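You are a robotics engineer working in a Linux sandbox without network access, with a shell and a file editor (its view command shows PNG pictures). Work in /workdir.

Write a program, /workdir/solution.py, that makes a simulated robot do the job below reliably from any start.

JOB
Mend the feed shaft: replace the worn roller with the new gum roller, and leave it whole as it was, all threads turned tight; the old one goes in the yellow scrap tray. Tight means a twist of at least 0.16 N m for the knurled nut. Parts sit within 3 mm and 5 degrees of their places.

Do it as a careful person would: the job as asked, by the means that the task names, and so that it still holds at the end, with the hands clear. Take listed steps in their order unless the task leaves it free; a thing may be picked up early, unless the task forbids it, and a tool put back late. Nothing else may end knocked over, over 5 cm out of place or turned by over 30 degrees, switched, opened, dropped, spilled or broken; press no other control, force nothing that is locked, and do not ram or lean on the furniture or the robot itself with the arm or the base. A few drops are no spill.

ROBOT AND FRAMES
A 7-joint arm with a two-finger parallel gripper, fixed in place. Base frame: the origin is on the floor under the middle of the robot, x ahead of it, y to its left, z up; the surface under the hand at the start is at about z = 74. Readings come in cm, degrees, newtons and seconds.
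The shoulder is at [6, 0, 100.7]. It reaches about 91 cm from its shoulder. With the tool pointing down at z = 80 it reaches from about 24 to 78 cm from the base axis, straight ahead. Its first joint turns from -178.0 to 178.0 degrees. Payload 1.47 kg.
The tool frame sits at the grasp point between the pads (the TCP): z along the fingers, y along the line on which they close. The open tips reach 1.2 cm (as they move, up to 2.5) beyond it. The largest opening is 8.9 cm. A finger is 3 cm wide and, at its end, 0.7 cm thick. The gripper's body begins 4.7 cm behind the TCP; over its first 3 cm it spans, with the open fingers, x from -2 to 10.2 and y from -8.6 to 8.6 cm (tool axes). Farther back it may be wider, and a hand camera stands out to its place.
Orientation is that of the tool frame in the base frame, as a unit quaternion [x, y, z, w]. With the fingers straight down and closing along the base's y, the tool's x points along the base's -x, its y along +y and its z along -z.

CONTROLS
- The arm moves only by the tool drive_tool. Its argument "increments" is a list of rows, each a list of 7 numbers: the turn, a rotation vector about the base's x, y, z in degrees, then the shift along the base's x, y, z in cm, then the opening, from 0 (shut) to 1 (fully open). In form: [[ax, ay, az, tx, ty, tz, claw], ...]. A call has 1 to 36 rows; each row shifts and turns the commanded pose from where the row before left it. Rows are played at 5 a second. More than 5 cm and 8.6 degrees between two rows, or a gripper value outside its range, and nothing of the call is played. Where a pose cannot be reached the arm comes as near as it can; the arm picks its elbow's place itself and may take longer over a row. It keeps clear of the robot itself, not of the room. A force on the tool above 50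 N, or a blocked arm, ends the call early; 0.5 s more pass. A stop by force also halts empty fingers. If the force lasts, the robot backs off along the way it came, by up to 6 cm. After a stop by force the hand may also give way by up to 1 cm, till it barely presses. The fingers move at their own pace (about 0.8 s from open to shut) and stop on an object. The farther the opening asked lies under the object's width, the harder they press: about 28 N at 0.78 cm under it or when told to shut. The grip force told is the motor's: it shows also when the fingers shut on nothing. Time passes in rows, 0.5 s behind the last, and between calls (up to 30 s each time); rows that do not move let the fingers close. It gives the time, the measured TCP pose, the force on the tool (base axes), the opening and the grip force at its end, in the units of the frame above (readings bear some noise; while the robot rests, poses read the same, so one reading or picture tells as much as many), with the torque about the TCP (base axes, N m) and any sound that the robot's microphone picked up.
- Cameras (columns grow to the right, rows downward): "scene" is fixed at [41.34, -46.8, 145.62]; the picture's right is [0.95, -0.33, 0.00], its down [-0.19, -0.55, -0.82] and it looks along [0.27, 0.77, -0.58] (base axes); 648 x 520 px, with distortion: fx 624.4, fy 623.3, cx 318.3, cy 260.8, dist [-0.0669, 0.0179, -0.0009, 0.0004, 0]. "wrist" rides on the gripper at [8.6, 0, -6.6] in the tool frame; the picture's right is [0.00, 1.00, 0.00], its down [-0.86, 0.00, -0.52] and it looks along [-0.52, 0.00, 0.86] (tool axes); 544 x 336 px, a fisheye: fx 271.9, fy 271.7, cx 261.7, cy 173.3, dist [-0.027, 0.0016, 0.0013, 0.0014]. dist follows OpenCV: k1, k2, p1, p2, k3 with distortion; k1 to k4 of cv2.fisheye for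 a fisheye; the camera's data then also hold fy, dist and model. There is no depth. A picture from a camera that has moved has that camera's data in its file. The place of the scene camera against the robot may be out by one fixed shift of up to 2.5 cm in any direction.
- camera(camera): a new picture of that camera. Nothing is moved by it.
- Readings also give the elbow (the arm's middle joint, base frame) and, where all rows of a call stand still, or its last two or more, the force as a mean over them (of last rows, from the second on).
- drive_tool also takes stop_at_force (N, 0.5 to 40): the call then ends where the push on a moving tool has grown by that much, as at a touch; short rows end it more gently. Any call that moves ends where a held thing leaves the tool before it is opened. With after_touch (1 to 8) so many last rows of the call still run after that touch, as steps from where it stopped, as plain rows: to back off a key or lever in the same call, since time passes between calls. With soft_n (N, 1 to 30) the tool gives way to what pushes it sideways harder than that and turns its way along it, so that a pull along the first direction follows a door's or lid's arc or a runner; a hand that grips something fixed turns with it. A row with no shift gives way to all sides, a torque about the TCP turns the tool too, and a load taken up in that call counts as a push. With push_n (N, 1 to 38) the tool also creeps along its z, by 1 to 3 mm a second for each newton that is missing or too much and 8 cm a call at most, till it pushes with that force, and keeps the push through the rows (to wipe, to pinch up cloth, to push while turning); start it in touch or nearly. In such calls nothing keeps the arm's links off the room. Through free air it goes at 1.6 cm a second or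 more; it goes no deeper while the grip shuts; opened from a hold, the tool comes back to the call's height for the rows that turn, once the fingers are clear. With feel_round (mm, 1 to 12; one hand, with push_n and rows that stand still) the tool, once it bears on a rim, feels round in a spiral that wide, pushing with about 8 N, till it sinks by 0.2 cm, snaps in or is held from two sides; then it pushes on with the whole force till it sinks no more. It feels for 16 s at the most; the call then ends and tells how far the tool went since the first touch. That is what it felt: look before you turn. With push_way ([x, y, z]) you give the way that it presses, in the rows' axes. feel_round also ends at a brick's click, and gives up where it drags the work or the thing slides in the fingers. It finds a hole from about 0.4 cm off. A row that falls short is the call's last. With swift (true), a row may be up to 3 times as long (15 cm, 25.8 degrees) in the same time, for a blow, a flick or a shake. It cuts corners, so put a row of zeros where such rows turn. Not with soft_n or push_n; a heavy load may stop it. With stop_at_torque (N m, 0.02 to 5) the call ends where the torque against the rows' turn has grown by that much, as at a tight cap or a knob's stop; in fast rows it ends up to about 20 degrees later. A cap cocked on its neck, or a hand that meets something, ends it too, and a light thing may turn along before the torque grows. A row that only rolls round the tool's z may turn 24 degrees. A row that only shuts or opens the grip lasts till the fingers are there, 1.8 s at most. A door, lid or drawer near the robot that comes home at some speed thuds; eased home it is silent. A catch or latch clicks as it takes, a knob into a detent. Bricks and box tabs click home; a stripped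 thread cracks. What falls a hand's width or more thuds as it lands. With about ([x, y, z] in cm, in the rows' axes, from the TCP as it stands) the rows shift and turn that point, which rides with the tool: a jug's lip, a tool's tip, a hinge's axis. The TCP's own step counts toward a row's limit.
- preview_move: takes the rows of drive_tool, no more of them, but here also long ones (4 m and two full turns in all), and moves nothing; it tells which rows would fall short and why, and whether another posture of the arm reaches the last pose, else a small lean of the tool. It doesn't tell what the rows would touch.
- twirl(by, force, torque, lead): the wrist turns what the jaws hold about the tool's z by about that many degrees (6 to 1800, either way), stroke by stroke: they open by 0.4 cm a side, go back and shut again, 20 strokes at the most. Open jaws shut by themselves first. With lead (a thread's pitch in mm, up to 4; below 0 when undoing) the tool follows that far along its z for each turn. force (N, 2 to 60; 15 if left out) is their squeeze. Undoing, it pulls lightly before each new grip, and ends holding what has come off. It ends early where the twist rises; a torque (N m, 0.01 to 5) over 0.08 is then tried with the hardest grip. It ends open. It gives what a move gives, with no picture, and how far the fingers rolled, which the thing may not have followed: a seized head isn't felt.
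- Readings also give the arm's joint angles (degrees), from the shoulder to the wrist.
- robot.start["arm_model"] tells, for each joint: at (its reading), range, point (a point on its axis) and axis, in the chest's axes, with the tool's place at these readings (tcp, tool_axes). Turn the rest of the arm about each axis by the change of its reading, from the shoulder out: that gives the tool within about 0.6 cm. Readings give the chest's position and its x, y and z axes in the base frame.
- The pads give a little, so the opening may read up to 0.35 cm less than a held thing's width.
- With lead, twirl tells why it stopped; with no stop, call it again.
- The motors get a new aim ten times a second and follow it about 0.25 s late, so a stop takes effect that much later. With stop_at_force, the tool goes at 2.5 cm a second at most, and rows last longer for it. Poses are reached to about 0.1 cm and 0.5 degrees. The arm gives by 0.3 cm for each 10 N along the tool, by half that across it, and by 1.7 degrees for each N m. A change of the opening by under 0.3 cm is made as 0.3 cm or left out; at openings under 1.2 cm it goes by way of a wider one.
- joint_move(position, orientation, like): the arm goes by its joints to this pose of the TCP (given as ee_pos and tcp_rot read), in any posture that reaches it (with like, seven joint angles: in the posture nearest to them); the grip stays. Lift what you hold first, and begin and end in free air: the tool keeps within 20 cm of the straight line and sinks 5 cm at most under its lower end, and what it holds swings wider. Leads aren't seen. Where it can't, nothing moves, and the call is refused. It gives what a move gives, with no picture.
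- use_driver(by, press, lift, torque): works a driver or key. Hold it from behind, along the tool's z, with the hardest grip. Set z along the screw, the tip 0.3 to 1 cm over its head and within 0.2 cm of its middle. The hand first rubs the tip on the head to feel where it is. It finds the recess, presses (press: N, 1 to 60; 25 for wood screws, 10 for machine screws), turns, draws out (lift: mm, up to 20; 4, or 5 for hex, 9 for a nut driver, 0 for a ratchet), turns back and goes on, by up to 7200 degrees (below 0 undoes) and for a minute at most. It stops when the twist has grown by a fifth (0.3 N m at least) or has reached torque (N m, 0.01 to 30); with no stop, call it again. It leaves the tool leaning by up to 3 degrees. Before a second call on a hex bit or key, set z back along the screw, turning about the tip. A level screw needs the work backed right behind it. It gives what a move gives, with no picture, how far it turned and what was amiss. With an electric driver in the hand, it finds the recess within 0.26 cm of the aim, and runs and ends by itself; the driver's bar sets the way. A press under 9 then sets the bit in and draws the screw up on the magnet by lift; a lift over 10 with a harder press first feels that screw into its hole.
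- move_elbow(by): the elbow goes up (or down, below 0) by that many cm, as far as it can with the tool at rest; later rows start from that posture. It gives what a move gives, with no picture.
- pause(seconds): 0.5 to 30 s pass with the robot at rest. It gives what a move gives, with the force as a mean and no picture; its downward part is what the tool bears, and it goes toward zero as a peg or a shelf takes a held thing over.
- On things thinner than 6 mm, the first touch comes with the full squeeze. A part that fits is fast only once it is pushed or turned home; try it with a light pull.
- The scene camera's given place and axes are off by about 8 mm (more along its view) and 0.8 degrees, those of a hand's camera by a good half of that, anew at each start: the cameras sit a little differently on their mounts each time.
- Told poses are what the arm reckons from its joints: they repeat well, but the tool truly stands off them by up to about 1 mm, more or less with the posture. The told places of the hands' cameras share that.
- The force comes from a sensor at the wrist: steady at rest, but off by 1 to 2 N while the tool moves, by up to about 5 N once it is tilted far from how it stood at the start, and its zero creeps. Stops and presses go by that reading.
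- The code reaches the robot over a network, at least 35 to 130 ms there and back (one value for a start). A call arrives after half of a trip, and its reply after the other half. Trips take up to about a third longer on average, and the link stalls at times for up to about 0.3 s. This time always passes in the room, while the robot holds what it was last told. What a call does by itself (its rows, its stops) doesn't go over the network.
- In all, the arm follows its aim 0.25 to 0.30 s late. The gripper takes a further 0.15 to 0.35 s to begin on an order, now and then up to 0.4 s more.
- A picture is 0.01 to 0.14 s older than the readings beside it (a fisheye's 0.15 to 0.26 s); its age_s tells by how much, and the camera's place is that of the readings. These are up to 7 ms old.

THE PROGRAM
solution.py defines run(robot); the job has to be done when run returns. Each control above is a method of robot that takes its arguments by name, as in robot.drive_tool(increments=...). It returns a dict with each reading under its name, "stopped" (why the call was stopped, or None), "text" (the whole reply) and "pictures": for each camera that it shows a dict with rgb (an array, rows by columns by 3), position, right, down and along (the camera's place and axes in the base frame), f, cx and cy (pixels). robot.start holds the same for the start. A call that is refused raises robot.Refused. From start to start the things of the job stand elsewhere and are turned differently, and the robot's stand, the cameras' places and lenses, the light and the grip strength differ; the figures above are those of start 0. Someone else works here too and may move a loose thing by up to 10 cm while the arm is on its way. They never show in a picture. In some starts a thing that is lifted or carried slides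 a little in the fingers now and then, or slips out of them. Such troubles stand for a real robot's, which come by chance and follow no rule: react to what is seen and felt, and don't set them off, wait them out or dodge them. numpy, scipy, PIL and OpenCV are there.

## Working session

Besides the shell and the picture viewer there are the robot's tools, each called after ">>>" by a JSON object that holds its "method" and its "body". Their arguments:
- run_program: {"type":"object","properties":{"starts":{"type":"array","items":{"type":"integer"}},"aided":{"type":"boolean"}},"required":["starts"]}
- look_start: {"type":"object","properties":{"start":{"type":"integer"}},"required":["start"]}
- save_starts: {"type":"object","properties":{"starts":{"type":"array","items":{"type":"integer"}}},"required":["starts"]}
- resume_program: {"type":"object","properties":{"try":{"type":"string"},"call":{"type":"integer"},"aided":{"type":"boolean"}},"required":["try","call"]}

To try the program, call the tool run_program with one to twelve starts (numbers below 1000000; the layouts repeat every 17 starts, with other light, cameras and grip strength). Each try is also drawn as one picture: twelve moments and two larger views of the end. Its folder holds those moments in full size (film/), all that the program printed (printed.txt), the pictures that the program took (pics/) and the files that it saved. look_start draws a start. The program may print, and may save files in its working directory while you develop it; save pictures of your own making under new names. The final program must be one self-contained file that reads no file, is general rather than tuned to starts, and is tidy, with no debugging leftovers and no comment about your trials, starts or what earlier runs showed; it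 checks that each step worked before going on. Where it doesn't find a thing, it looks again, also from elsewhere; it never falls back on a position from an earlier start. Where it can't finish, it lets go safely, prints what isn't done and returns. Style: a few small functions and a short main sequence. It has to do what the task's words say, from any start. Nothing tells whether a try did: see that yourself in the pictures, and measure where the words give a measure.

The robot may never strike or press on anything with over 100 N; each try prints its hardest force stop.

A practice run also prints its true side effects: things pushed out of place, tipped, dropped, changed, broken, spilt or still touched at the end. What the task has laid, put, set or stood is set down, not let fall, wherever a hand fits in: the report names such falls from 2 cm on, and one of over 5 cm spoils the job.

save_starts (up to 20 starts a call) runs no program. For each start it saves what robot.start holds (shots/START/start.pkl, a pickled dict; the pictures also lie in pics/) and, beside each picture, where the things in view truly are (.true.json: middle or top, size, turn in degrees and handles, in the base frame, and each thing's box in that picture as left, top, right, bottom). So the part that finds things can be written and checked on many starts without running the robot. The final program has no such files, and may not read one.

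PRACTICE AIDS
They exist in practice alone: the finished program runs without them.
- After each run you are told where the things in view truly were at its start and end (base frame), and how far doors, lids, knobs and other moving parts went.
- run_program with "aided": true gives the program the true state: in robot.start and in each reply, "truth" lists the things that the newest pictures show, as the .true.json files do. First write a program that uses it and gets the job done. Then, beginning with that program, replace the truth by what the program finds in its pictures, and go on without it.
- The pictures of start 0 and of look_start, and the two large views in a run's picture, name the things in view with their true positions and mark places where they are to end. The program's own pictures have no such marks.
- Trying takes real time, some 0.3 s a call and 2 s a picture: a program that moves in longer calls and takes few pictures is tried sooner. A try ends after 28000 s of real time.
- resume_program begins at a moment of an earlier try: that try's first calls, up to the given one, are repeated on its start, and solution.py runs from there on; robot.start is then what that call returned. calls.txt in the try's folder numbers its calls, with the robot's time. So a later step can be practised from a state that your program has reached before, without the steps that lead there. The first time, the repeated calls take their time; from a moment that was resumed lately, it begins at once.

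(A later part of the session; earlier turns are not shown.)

View /workdir/pics/m_scene0.png

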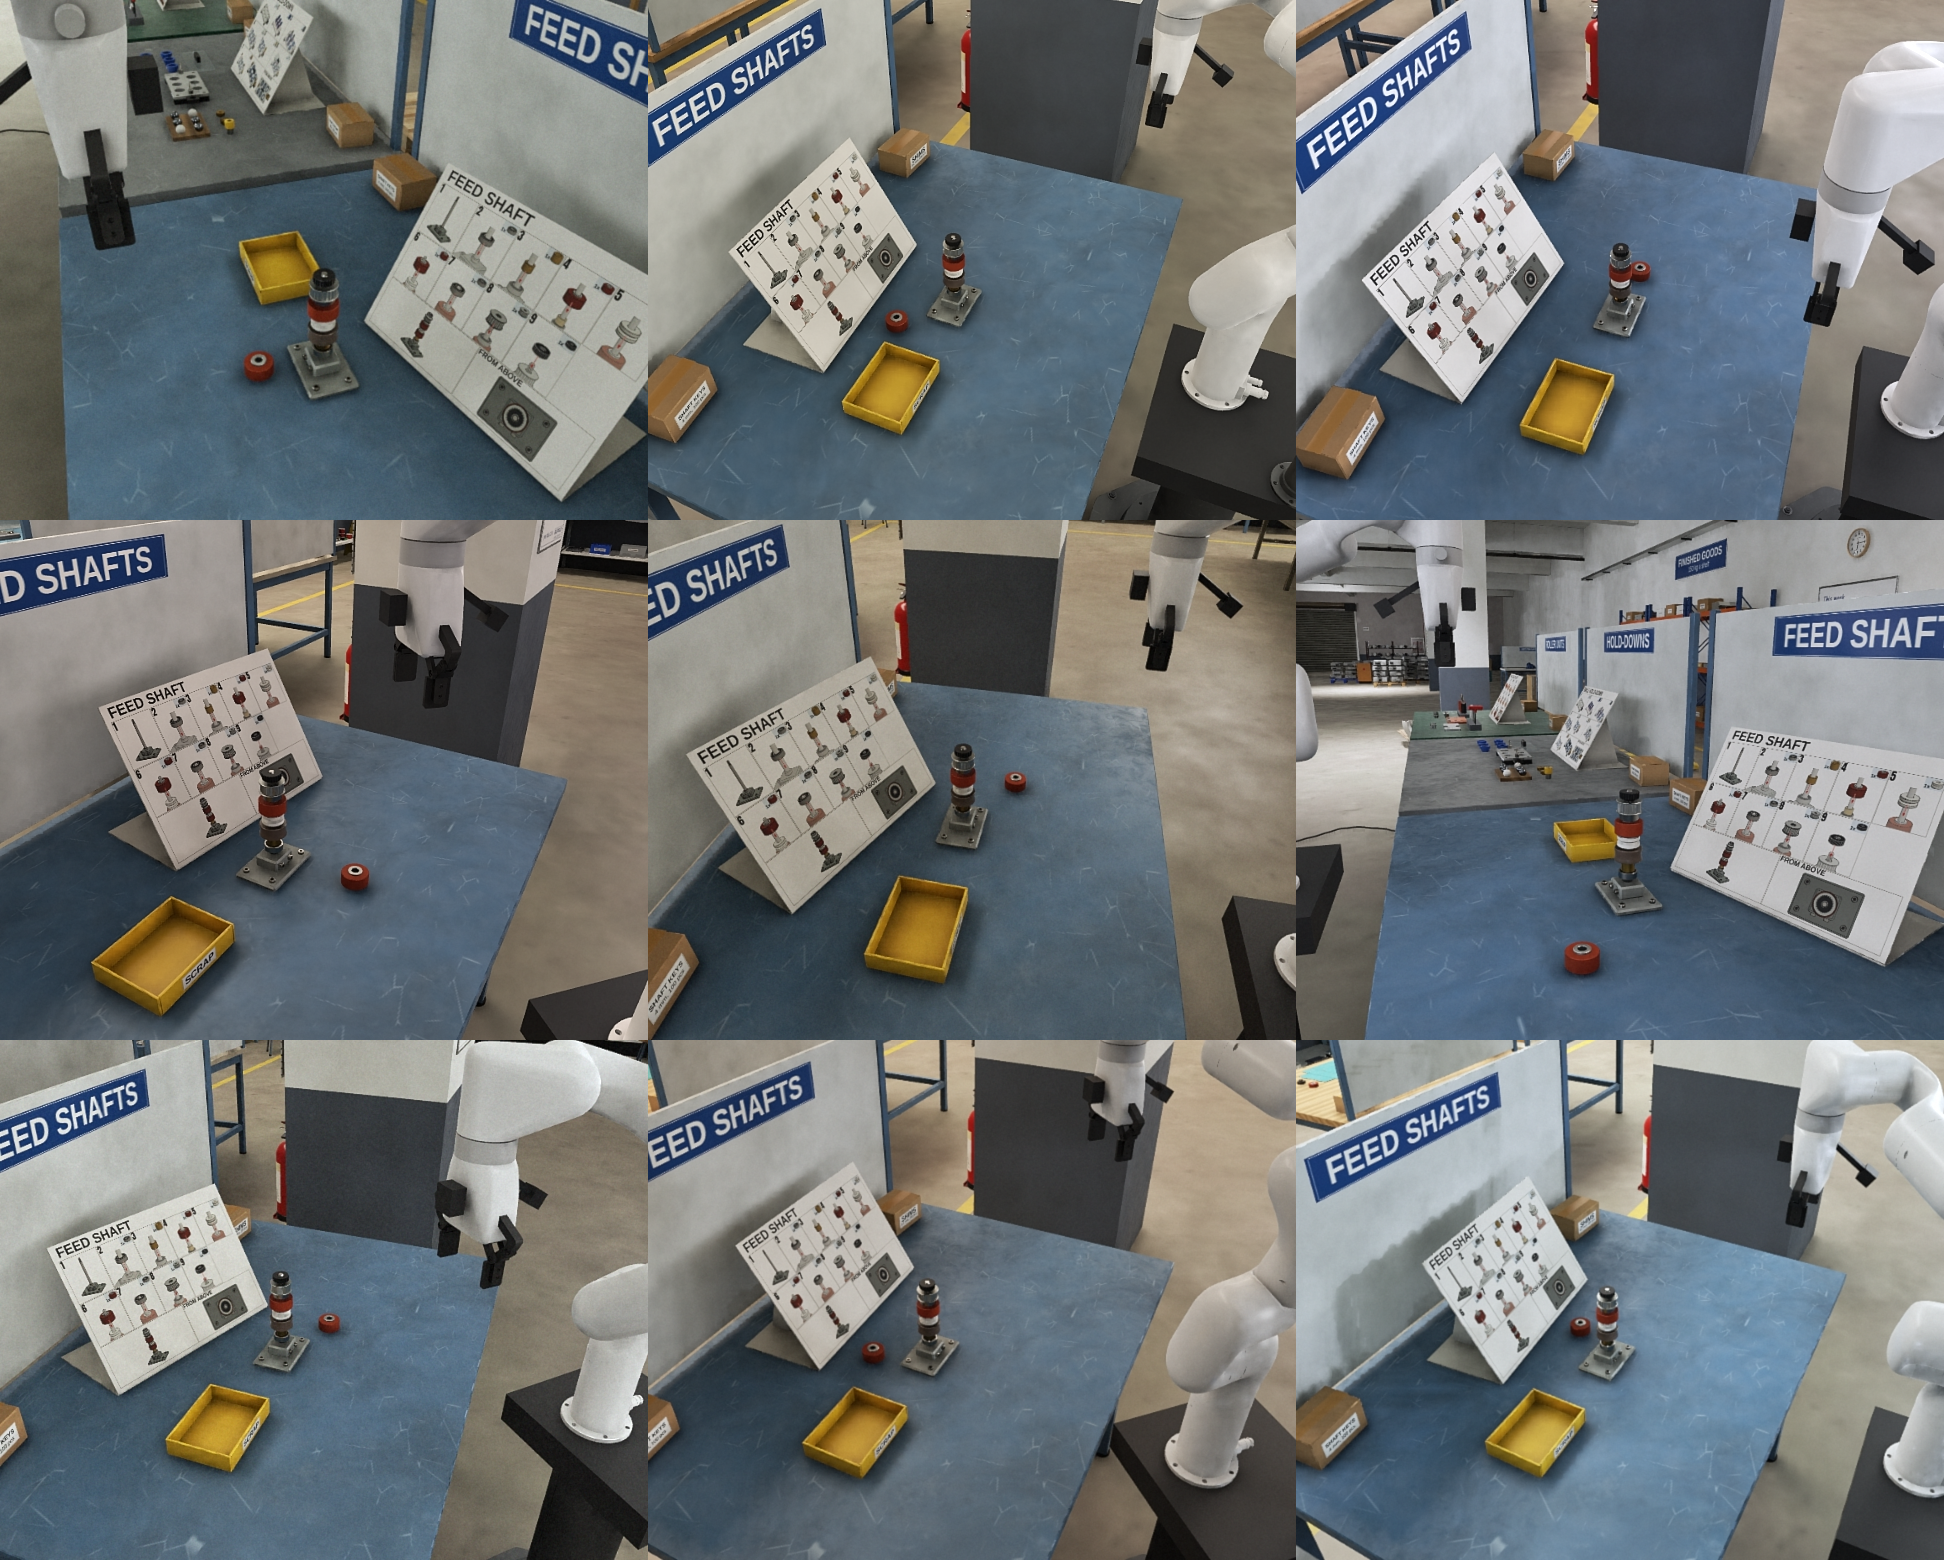

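View /workdir/pics/m_wrist0.png

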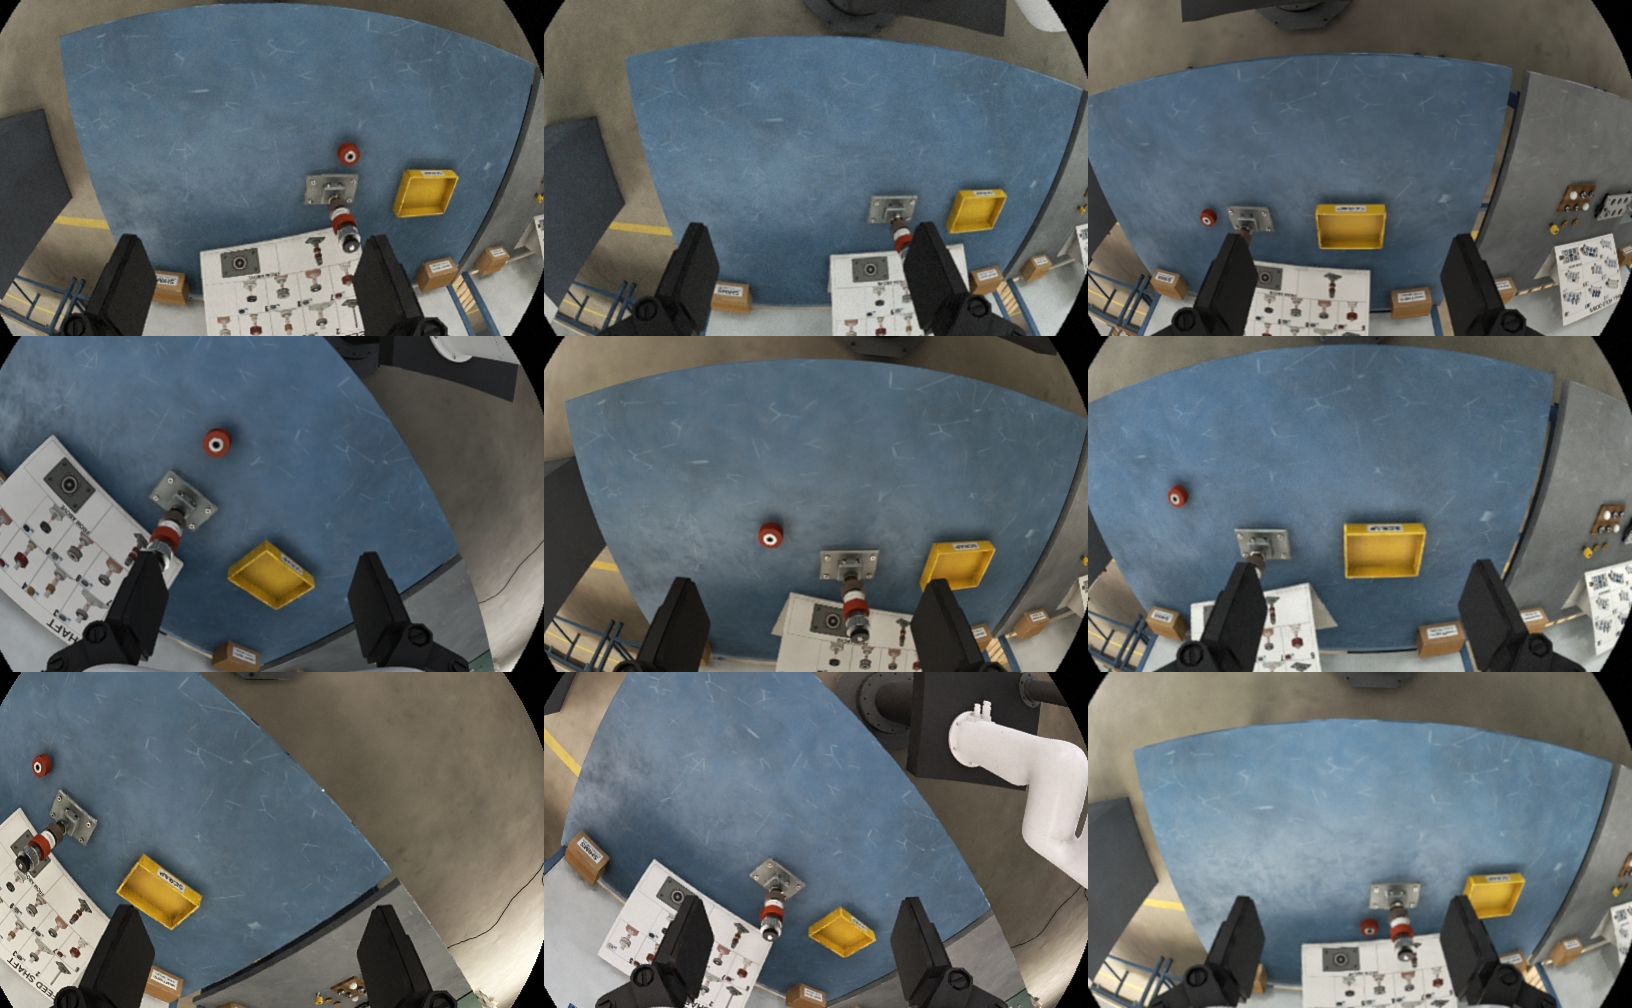

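View /workdir/pics/m_scene1.png

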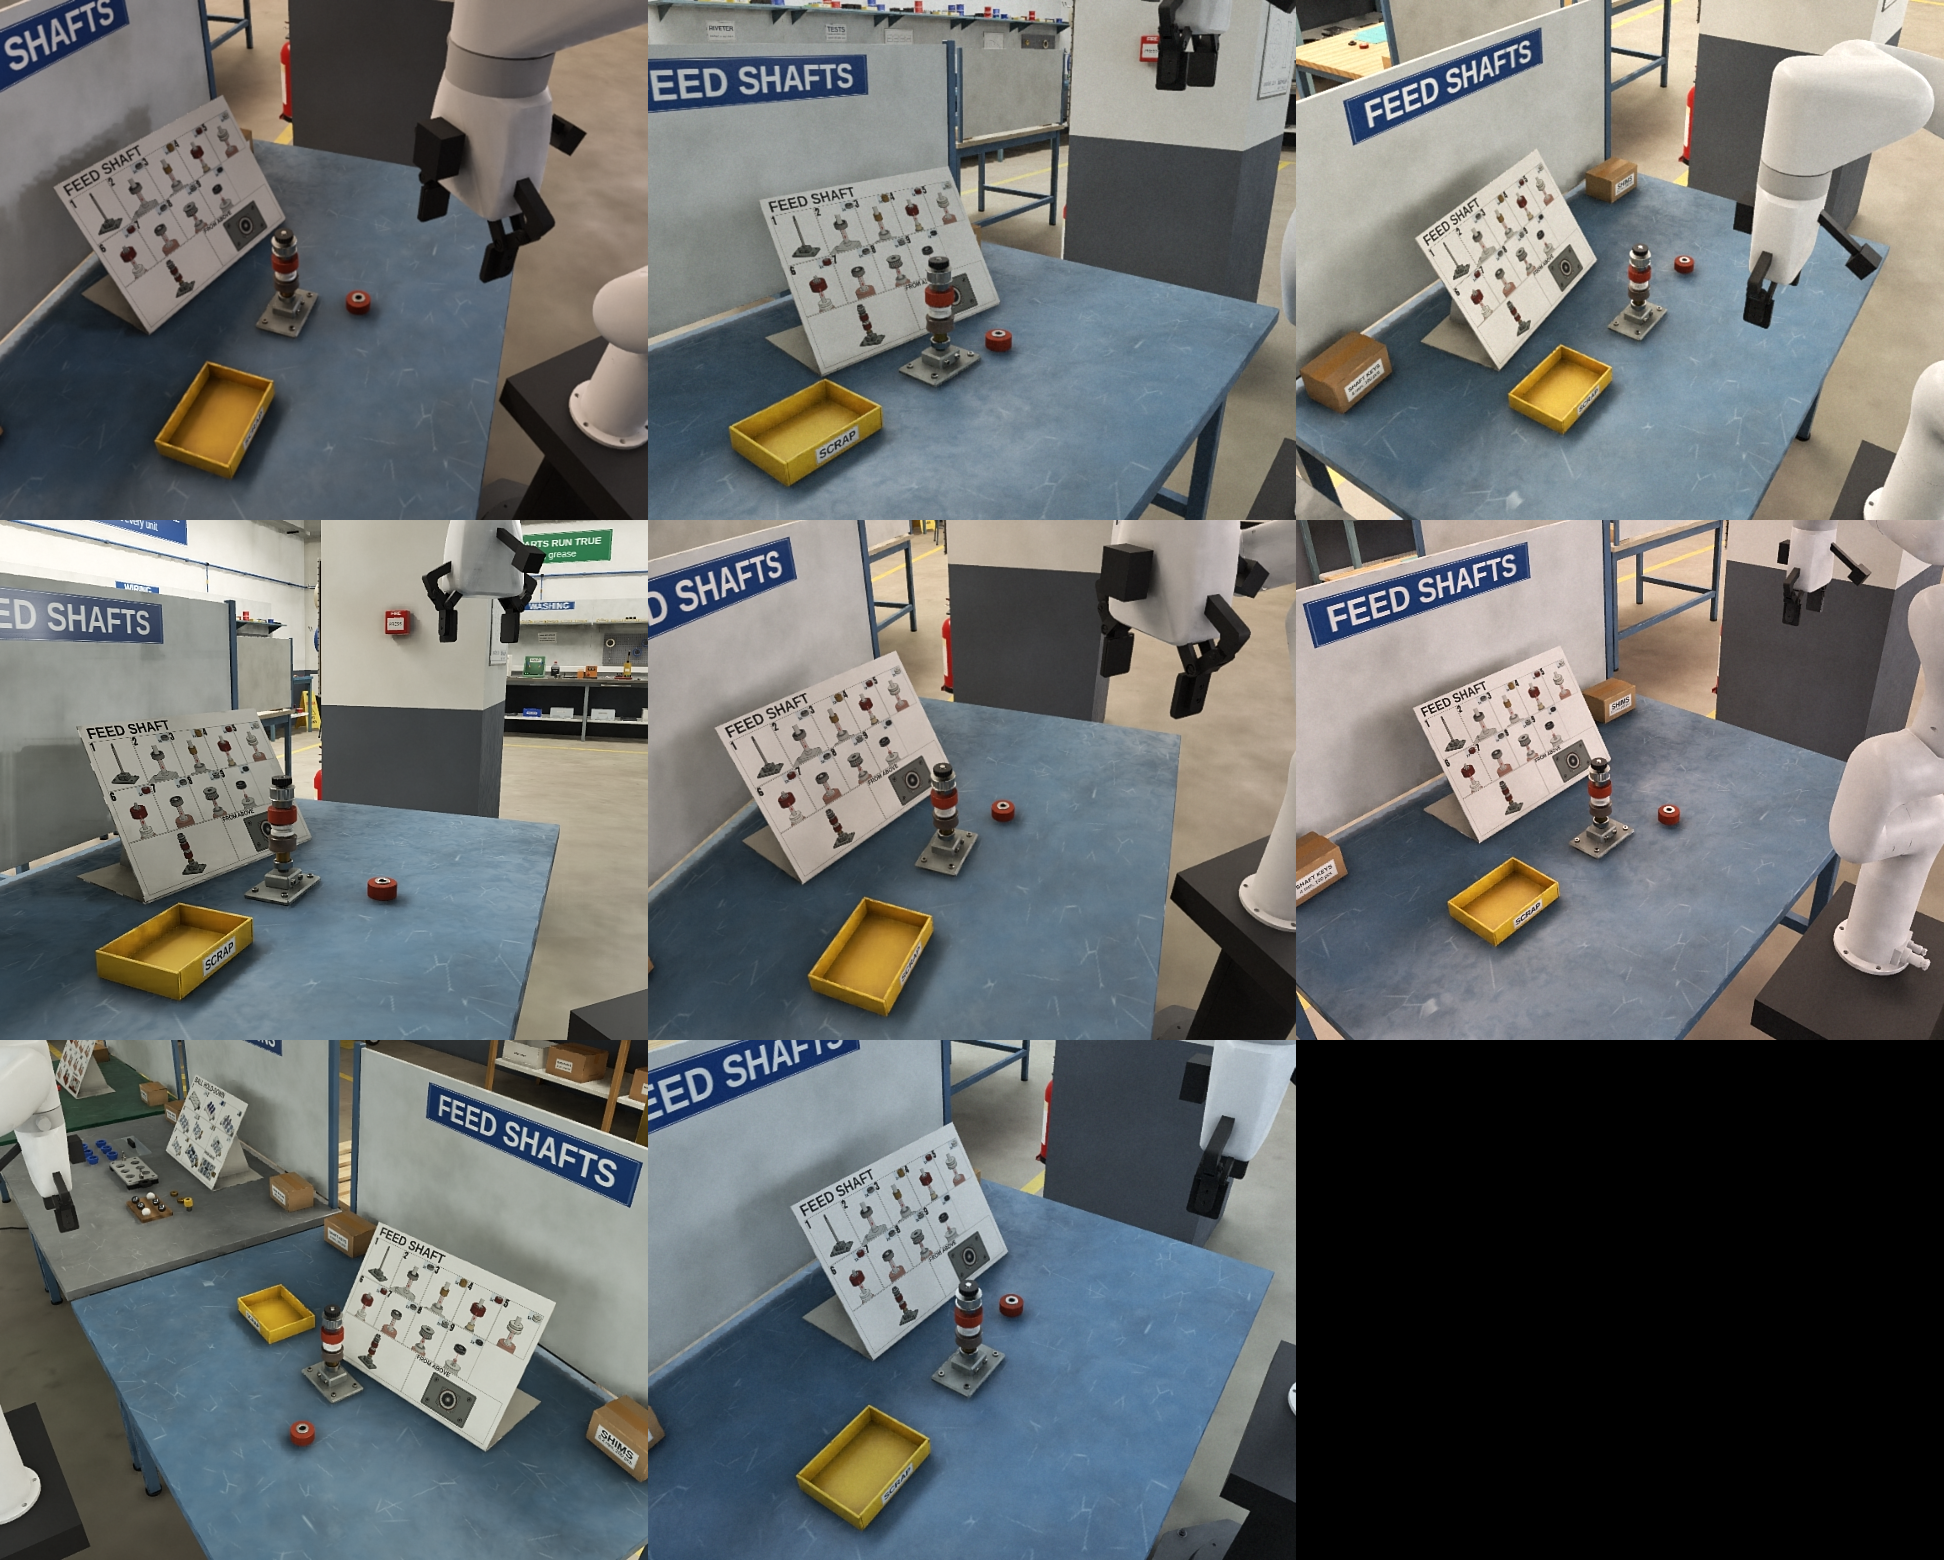

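View /workdir/pics/m_wrist1.png

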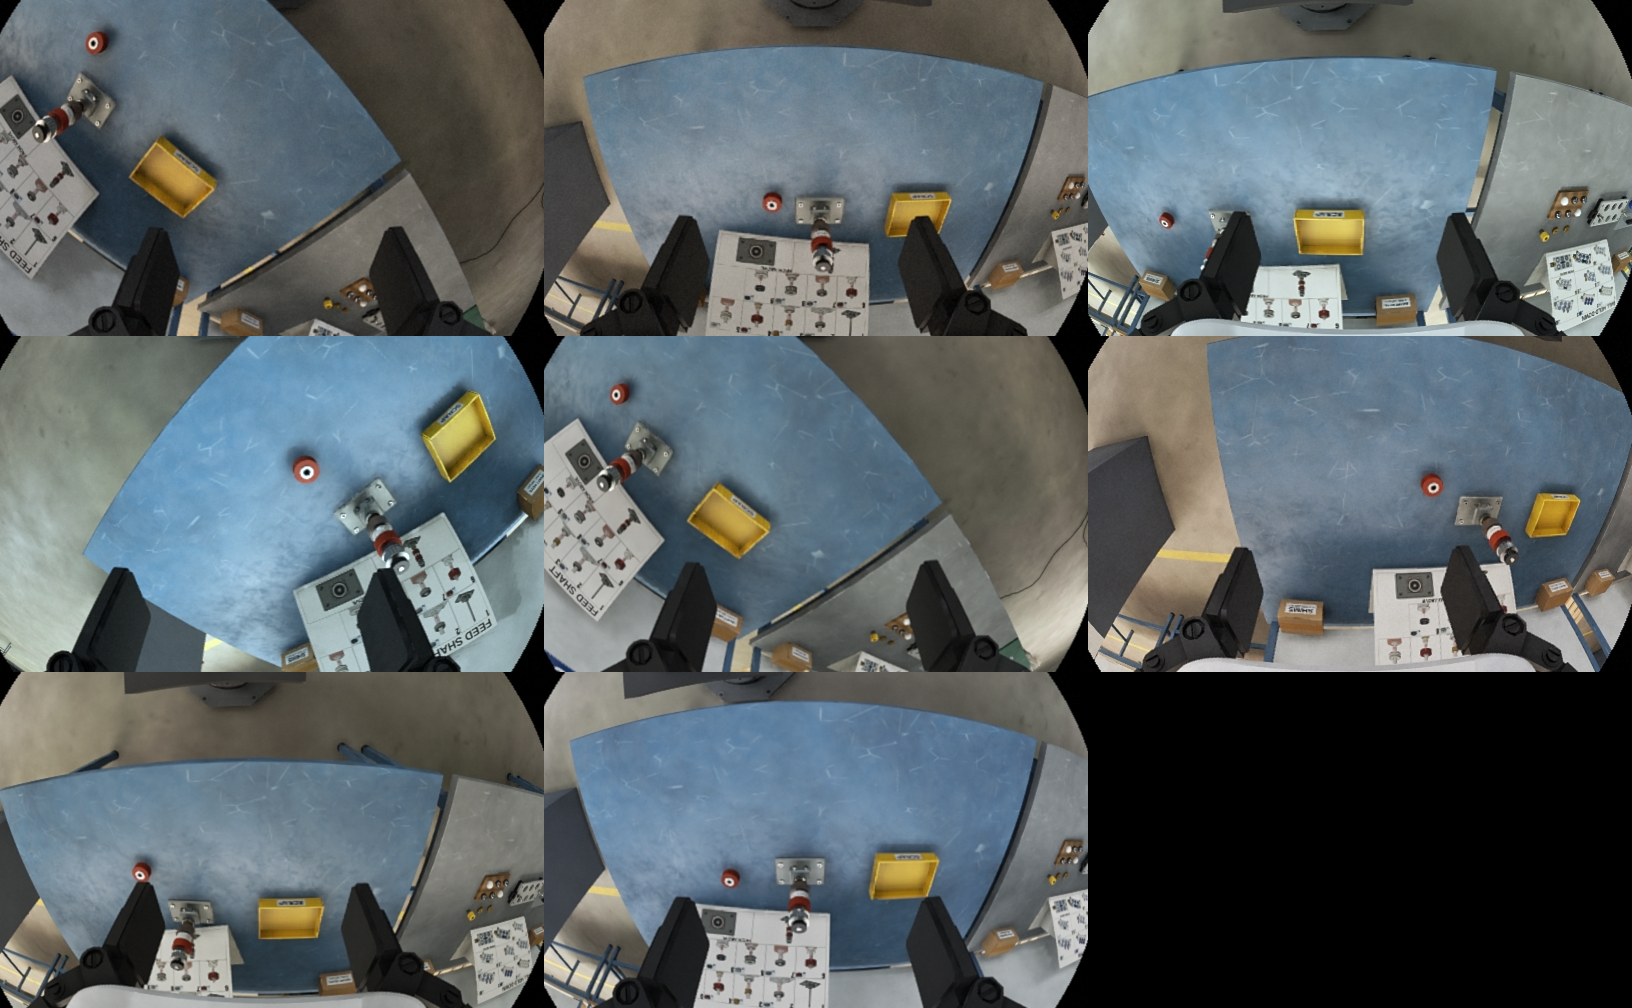

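```bash
mkdir -p /workdir/dev && cd /workdir && cat > dev/base.py <<'E'
import numpy as np, pickle, cv2
from scipy.spatial.transform import Rotation as Rot

def tool_rot(az, tilt=0.0):
    """az: heading of the camera's view (deg), tilt: fingers lean that way."""
    return Rot.from_euler('z', az, degrees=True) * Rot.from_euler('y', 180 - tilt, degrees=True)

class Arm:
    def __init__(s, robot):
        s.r = robot; s.last = robot.start; s.claw = 1.0; s.log = []
    @property
    def p(s): return np.array(s.last['ee_pos'], float)
    @property
    def R(s): return Rot.from_quat(s.last['tcp_rot'])
    def note(s, tag, r):
        if 'ee_pos' in r: s.last = r
        print(tag, '| t', r.get('time'), 'p', r.get('ee_pos'), 'q', r.get('tcp_rot'), 'F', r.get('wrist_force'), 'T', r.get('torque'), 'w', r.get('gripper_width'), 'ff', r.get('finger_force'), 'stop', r.get('stopped'), 'pics', list(r.get('pictures', {})))
        return r
    def go(s, p, R=None, claw=None, step=4.0, astep=8.0, tag='go', **kw):
        if claw is not None: s.claw = claw
        d = np.array(p, float) - s.p
        w = np.zeros(3) if R is None else (R * s.R.inv()).as_rotvec(degrees=True)
        n = int(max(1, np.ceil(np.linalg.norm(d) / step), np.ceil(np.linalg.norm(w) / astep)))
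        rows = [list(w / n) + list(d / n) + [s.claw]] * n
        while rows:
            r = s.note(tag, s.r.drive_tool(increments=[[float(x) for x in a] for a in rows[:36]], **kw)); rows = rows[36:]
            if r['stopped']: break
        return r
    def grip(s, claw, n=1):
        s.claw = claw
        return s.note('grip', s.r.drive_tool(increments=[[0, 0, 0, 0, 0, 0, claw]] * n))
    def pic(s, name, cam='wrist'):
        r = s.r.camera(camera=cam)
        s.log.append(dict(name=name, cam=cam, pic=r['pictures'][cam], p=s.p, q=s.R.as_quat(), w=s.last['gripper_width'], truth=r.get('truth'), keys=list(r)))
        return r['pictures'][cam]
    def save(s):
        pickle.dump(s.log, open('log.pkl', 'wb'))
E
cat dev/base.py > solution.py; cat >> solution.py <<'E'

def run(robot):
    a = Arm(robot)
    S = np.array([66., 20., 0])
    r = a.go([45, 0, 112], tool_rot(0)); print(r['text']); print(list(r))
    sc = robot.start['pictures']['scene']
    # gripper geometry
    for az in (-19, 71, -109):
        a.go([46, -12, 108], tool_rot(az)); a.pic(f'geo{az}', 'scene')
    a.go([46, -12, 108], tool_rot(-19), claw=0.45); a.pic('geo_half', 'scene'); a.pic('half')
    a.go([46, -12, 108], tool_rot(71), claw=0.45); a.pic('geo_half71', 'scene')
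    a.grip(0.0); a.pic('geo_shut', 'scene'); a.pic('shut')
    a.grip(1.0)
    a.go([60, 18, 104], tool_rot(0))
    a.go([66, 20, 97], tool_rot(0)); a.pic('top')
    a.go([66, 20, 92], tool_rot(0)); a.pic('nut')
    a.go([66, 20, 99], tool_rot(0))
    a.go([60, 20, 96], tool_rot(0, 30))
    a.go([61, 20, 91], tool_rot(0, 50)); a.pic('side_hi')
    a.go([61, 20, 86], tool_rot(0, 50)); a.pic('side_lo')
    a.go([56.4, 22.4, 86], tool_rot(0, 0))
    a.go([56.4, 22.4, 80], tool_rot(0, 0)); a.pic('roller')
    a.go([56.4, 22.4, 105], tool_rot(0, 0))
    a.go([74, 12, 102], tool_rot(0, 25)); a.pic('board')
    a.go([74, 0, 98], tool_rot(0, 25)); a.pic('board2')
    a.save()
E
```

```text
(no output)
```

>>> {"method": "run_program", "body": {"starts": [0], "aided": true}}

```text
start 0: the program ran to its end; ended at 39 s after 35 calls; force stops 0; side effects: none; picture: runs/002_start0/film.png
truly, at the start (base frame, cm): shaft bearing middle [66.0, 20.0, 78.5], turned -90.0 degrees; brass spacer middle [66.0, 20.0, 79.9], turned -90.0 degrees; gum roller middle [56.4, 22.4, 75.4], turned -96.0 degrees; grooved pulley middle [66.0, 20.0, 84.4], turned -90.0 degrees; gum roller middle [66.0, 20.0, 86.7], turned -90.0 degrees; shaft bearing middle [66.0, 20.0, 88.6], turned -90.0 degrees; timing pulley middle [66.0, 20.0, 90.2], turned -90.0 degrees; knurled nut middle [66.0, 20.0, 92.0], turned -90.0 degrees; worn roller middle [66.0, 20.0, 82.1], turned -90.0 degrees; yellow scrap tray top [67.0, 46.0, 74.4], turned -90.0 degrees
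truly, at the end (base frame, cm): shaft bearing middle [66.0, 20.0, 78.5], turned -90.0 degrees; brass spacer middle [66.0, 20.0, 79.9], turned -90.0 degrees; grooved pulley middle [66.0, 20.0, 84.4], turned -90.0 degrees; gum roller middle [66.0, 20.0, 86.7], turned -90.0 degrees; shaft bearing middle [66.0, 20.0, 88.6], turned -90.0 degrees; timing pulley middle [66.0, 20.0, 90.2], turned -90.0 degrees; knurled nut middle [66.0, 20.0, 92.0], turned -90.0 degrees; worn roller middle [66.0, 20.0, 82.1], turned -90.0 degrees; yellow scrap tray top [67.0, 46.0, 74.4], turned -90.0 degrees; leaflet middle [91.1, 10.0, 87.3], turned -75.0 degrees; shim carton middle [102.0, -26.0, 77.5], turned -93.0 degrees
t 5.9 p [45.89, -12.08, 108.03] q [-0.359, 0.933, 0.001, 0.002] F [-0.3, -0.1, -0.1] T [0.02, -0.05, 0.0] w 8.88 ff 0.0 stop None pics []
go | t 10.4 p [46.13, -12.02, 108.04] q [0.814, 0.581, 0.003, -0.002] F [0.3, 0.0, 0.1] T [0.0, 0.03, 0.01] w 8.88 ff 0.0 stop None pics []
go | t 13.5 p [46.04, -12.01, 108.0] q [0.161, 0.987, 0.001, 0.002] F [0.1, 0.2, 0.1] T [-0.03, 0.01, 0.01] w 4.05 ff 0.1 stop None pics []
go | t 16.9 p [46.07, -11.98, 108.03] q [-0.356, 0.935, 0.001, 0.0] F [0.0, -0.2, 0.1] T [0.04, 0.0, 0.01] w 4.05 ff 0.1 stop None pics []
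grip | t 18.4 p [46.06, -11.98, 108.0] q [-0.355, 0.935, 0.001, 0.001] F [-0.1, -0.3, 0.1] T [0.05, -0.02, 0.0] w 0.0 ff 19.9 stop None pics []
grip | t 20.4 p [46.06, -11.98, 108.0] q [-0.355, 0.935, 0.001, 0.001] F [-0.3, -0.2, 0.3] T [0.03, -0.04, 0.0] w 8.88 ff 0.1 stop None pics []
go | t 22.9 p [60.04, 17.96, 104.07] q [-0.001, 1.0, -0.002, -0.004] F [0.5, -0.7, 0.6] T [0.09, 0.06, 0.01] w 8.88 ff 0.0 stop None pics []
go | t 24.2 p [66.02, 19.98, 96.9] q [0.003, 1.0, 0.001, 0.002] F [-0.1, -0.2, 0.0] T [0.02, -0.04, 0.01] w 8.88 ff 0.0 stop None pics []
go | t 25.4 p [65.91, 20.11, 92.09] q [-0.002, 1.0, 0.001, 0.003] F [0.1, 0.3, 0.5] T [-0.04, 0.03, 0.01] w 8.88 ff 0.1 stop None pics []
go | t 26.5 p [66.02, 19.97, 98.86] q [-0.002, 1.0, -0.001, -0.001] F [-0.2, -0.2, -0.6] T [0.02, -0.04, 0.01] w 8.88 ff 0.1 stop None pics []
go | t 27.9 p [60.06, 19.92, 96.12] q [0.002, 0.966, 0.0, 0.26] F [-0.3, 0.4, 0.6] T [-0.04, 0.01, -0.02] w 8.88 ff 0.1 stop None pics []
go | t 29.1 p [60.97, 20.09, 91.04] q [0.002, 0.907, -0.002, 0.421] F [0.8, 0.5, 0.9] T [-0.05, 0.15, -0.05] w 8.88 ff 0.1 stop None pics []
go | t 30.2 p [61.05, 20.01, 85.94] q [-0.002, 0.907, 0.0, 0.421] F [0.7, 0.1, 1.0] T [-0.01, 0.19, 0.0] w 8.88 ff 0.1 stop None pics []
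go | t 32.3 p [56.38, 22.4, 85.99] q [-0.001, 1.0, 0.003, 0.003] F [0.1, 0.0, 0.0] T [0.0, 0.01, 0.01] w 8.88 ff 0.0 stop None pics []
go | t 33.3 p [56.44, 22.44, 80.02] q [0.0, 1.0, 0.0, -0.002] F [-0.3, 0.0, 0.1] T [0.0, -0.05, 0.0] w 8.88 ff 0.0 stop None pics []
go | t 35.4 p [56.34, 22.3, 105.01] q [0.0, 1.0, 0.0, -0.002] F [-0.1, -0.3, 0.0] T [0.04, -0.03, 0.0] w 8.88 ff 0.1 stop None pics []
go | t 37.2 p [73.96, 12.06, 102.04] q [0.0, 0.976, -0.001, 0.218] F [0.0, 0.4, 1.2] T [-0.04, 0.07, -0.02] w 8.88 ff 0.1 stop None pics []
go | t 38.9 p [74.01, -0.07, 97.98] q [0.001, 0.976, 0.0, 0.22] F [0.3, -0.2, 0.5] T [0.02, 0.07, 0.01] w 8.88 ff 0.1 stop None pics []
```

```bash
cd /workdir/runs/002_start0; ls . pics film; head -c 2500 printed.txt; cat calls.txt | head -20
```

```text
.:
calls.txt
film
film.png
log.pkl
pics
printed.txt
solution.py

film:
00_0s.png
01_3s.png
02_6s.png
03_10s.png
04_14s.png
05_17s.png
06_17s.png
07_19s.png
08_24s.png
09_30s.png
10_35s.png
11_39s.png

pics:
000_scene.json
000_scene.png
000_wrist.json
000_wrist.png
003_scene.json
003_scene.png
005_scene.json
005_scene.png
007_scene.json
007_scene.png
009_scene.json
009_scene.png
010_wrist.json
010_wrist.png
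012_scene.json
012_scene.png
014_scene.json
014_scene.png
015_wrist.json
015_wrist.png
020_wrist.json
020_wrist.png
022_wrist.json
022_wrist.png
026_wrist.json
026_wrist.png
029_wrist.json
029_wrist.png
032_wrist.json
032_wrist.png
036_wrist.json
036_wrist.png
038_wrist.json
038_wrist.png
go | t 1.2 p [45.0, 0.02, 111.94] q [0.0, 1.0, 0.0, -0.002] F [0.2, -0.3, 0.6] T [0.05, 0.01, 0.01] w 8.88 ff 0.1 stop None pics []
time: 1.2
ee_pos: [45.0, 0.02, 111.94]
tcp_rot: [0.0, 1.0, 0.0, -0.002]
wrist_force: [0.2, -0.3, 0.6]
torque: [0.05, 0.01, 0.01]
gripper_width: 8.88
finger_force: 0.1
joint angles: [64.5, -27.9, -47.9, 107.5, -20.3, 92.1, -160.6]
elbow: [4.98, -11.21, 128.19]
joints allow a turn about the tool's z of: [350.0, -60.0]
chest position: [-0.0, -0.01, 100.7]
chest axes: [[1.0, 0.0, 0.0], [0.0, 1.0, 0.0], [0.0, 0.0, 1.0]]
['stopped', 'text', 'time', 'ee_pos', 'tcp_rot', 'wrist_force', 'torque', 'gripper_width', 'finger_force', 'joint angles', 'elbow', "joints allow a turn about the tool's z of", 'chest position', 'chest axes', 'truth', 'pictures']
go | t 2.6 p [45.98, -12.0, 108.06] q [0.162, 0.987, 0.0, 0.002] F [-0.1, 0.2, 0.4] T [-0.03, -0.03, 0.0] w 8.88 ff 0.0 stop None pics []
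go | t 5.9 p [45.89, -12.08, 108.03] q [-0.359, 0.933, 0.001, 0.002] F [-0.3, -0.1, -0.1] T [0.02, -0.05, 0.0] w 8.88 ff 0.0 stop None pics []
go | t 10.4 p [46.13, -12.02, 108.04] q [0.814, 0.581, 0.003, -0.002] F [0.3, 0.0, 0.1] T [0.0, 0.03, 0.01] w 8.88 ff 0.0 stop None pics []
go | t 13.5 p [46.04, -12.01, 108.0] q [0.161, 0.987, 0.001, 0.002] F [0.1, 0.2, 0.1] T [-0.03, 0.01, 0.01] w 4.05 ff 0.1 stop None pics []
go | t 16.9 p [46.07, -11.98, 108.03] q [-0.356, 0.935, 0.001, 0.0] F [0.0, -0.2, 0.1] T [0.04, 0.0, 0.01] w 4.05 ff 0.1 stop None pics []
grip | t 18.4 p [46.06, -11.98, 108.0] q [-0.355, 0.935, 0.001, 0.001] F [-0.1, -0.3, 0.1] T [0.05, -0.02, 0.0] w 0.0 ff 19.9 stop None pics []
grip | t 20.4 p [46.06, -11.98, 108.0] q [-0.355, 0.935, 0.001, 0.001] F [-0.3, -0.2, 0.3] T [0.03, -0.04, 0.0] w 8.88 ff 0.1 stop None pics []
go | t 22.9 p [60.04, 17.96, 104.07] q [-0.001, 1.0, -0.002, -0.004] F [0.5, -0.7, 0.6] T [0.09, 0.06, 0.01] w 8.88 ff 0.0 stop None pics []
go | t 24.2 p [66.02, 19.98, 96.9] q [0.003, 1.0, 0.001, 0.002] F [-0.1, -0.2, 0.0] T [0.02, -0.04, 0.01] w 8.88 ff 0.0 stop None pics []
go | t 25.4 p [65.91, 20.11, 92.09] q [-0.002, 1.0, 0.001, 0.003] F [0.1, 0.3, 0.5] T [-0.04, 0.03, 0.01] w 8.88 ff 0.1 stop None pics []
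go | t 26.5 p [66.02, 19.97, 98.86] q [-0.002, 1.0, -0.001, -0.001] F [-0.2, -0.2, -0.6] T [0.02, -0.04, 0.01] w 8.88 ff 0.1 stop None pics []
go | t 27.9 p [60.06, 19.92, 96.12] q [0.002, 0.966, 0.0, 0.26] F [-0.3, 0.4, 0.6] T [-0.04, 0.01, -0.02] w 8.88 ff 0.1 stop None pics []
go | t 29.1 p [60.97, 20.09, 91.01 1.2 s drive_tool
2 2.6 s drive_tool
3 2.7 s camera
4 5.9 s drive_tool
5 6.0 s camera
6 10.4 s drive_tool
7 10.5 s camera
8 13.5 s drive_tool
9 13.6 s camera
10 13.7 s camera
11 16.9 s drive_tool
12 17.0 s camera
13 18.4 s drive_tool
14 18.5 s camera
15 18.6 s camera
16 20.4 s drive_tool
17 22.9 s drive_tool
18 24.2 s drive_tool
19 24.4 s camera
20 25.4 s drive_tool
```

```bash
cd /workdir; cat > dev/mont.py <<'E'
import sys, cv2, numpy as np
def mont(ims, out, cols=3, scale=1.0):
    ims=[cv2.imread(i) if isinstance(i,str) else i for i in ims]
    ims=[cv2.resize(i,None,fx=scale,fy=scale,interpolation=cv2.INTER_CUBIC) for i in ims]
    h=max(i.shape[0] for i in ims); w=max(i.shape[1] for i in ims)
    rows=-(-len(ims)//cols)
    M=np.zeros((h*rows,w*cols,3),np.uint8)
    for k,i in enumerate(ims): M[k//cols*h:k//cols*h+i.shape[0],k%cols*w:k%cols*w+i.shape[1]]=i
    cv2.imwrite(out,M)
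if __name__=='__main__':
    mont(sys.argv[4:],sys.argv[1],int(sys.argv[2]),float(sys.argv[3]))
E
P=runs/002_start0/pics; python3 dev/mont.py pics/a.png 3 1 $P/00[3579]_scene.png $P/01[24]_scene.png; python3 dev/mont.py pics/b.png 2 1.7 $P/02[0269]_wrist.png $P/03[26]_wrist.png
```

```text
(no output)
```

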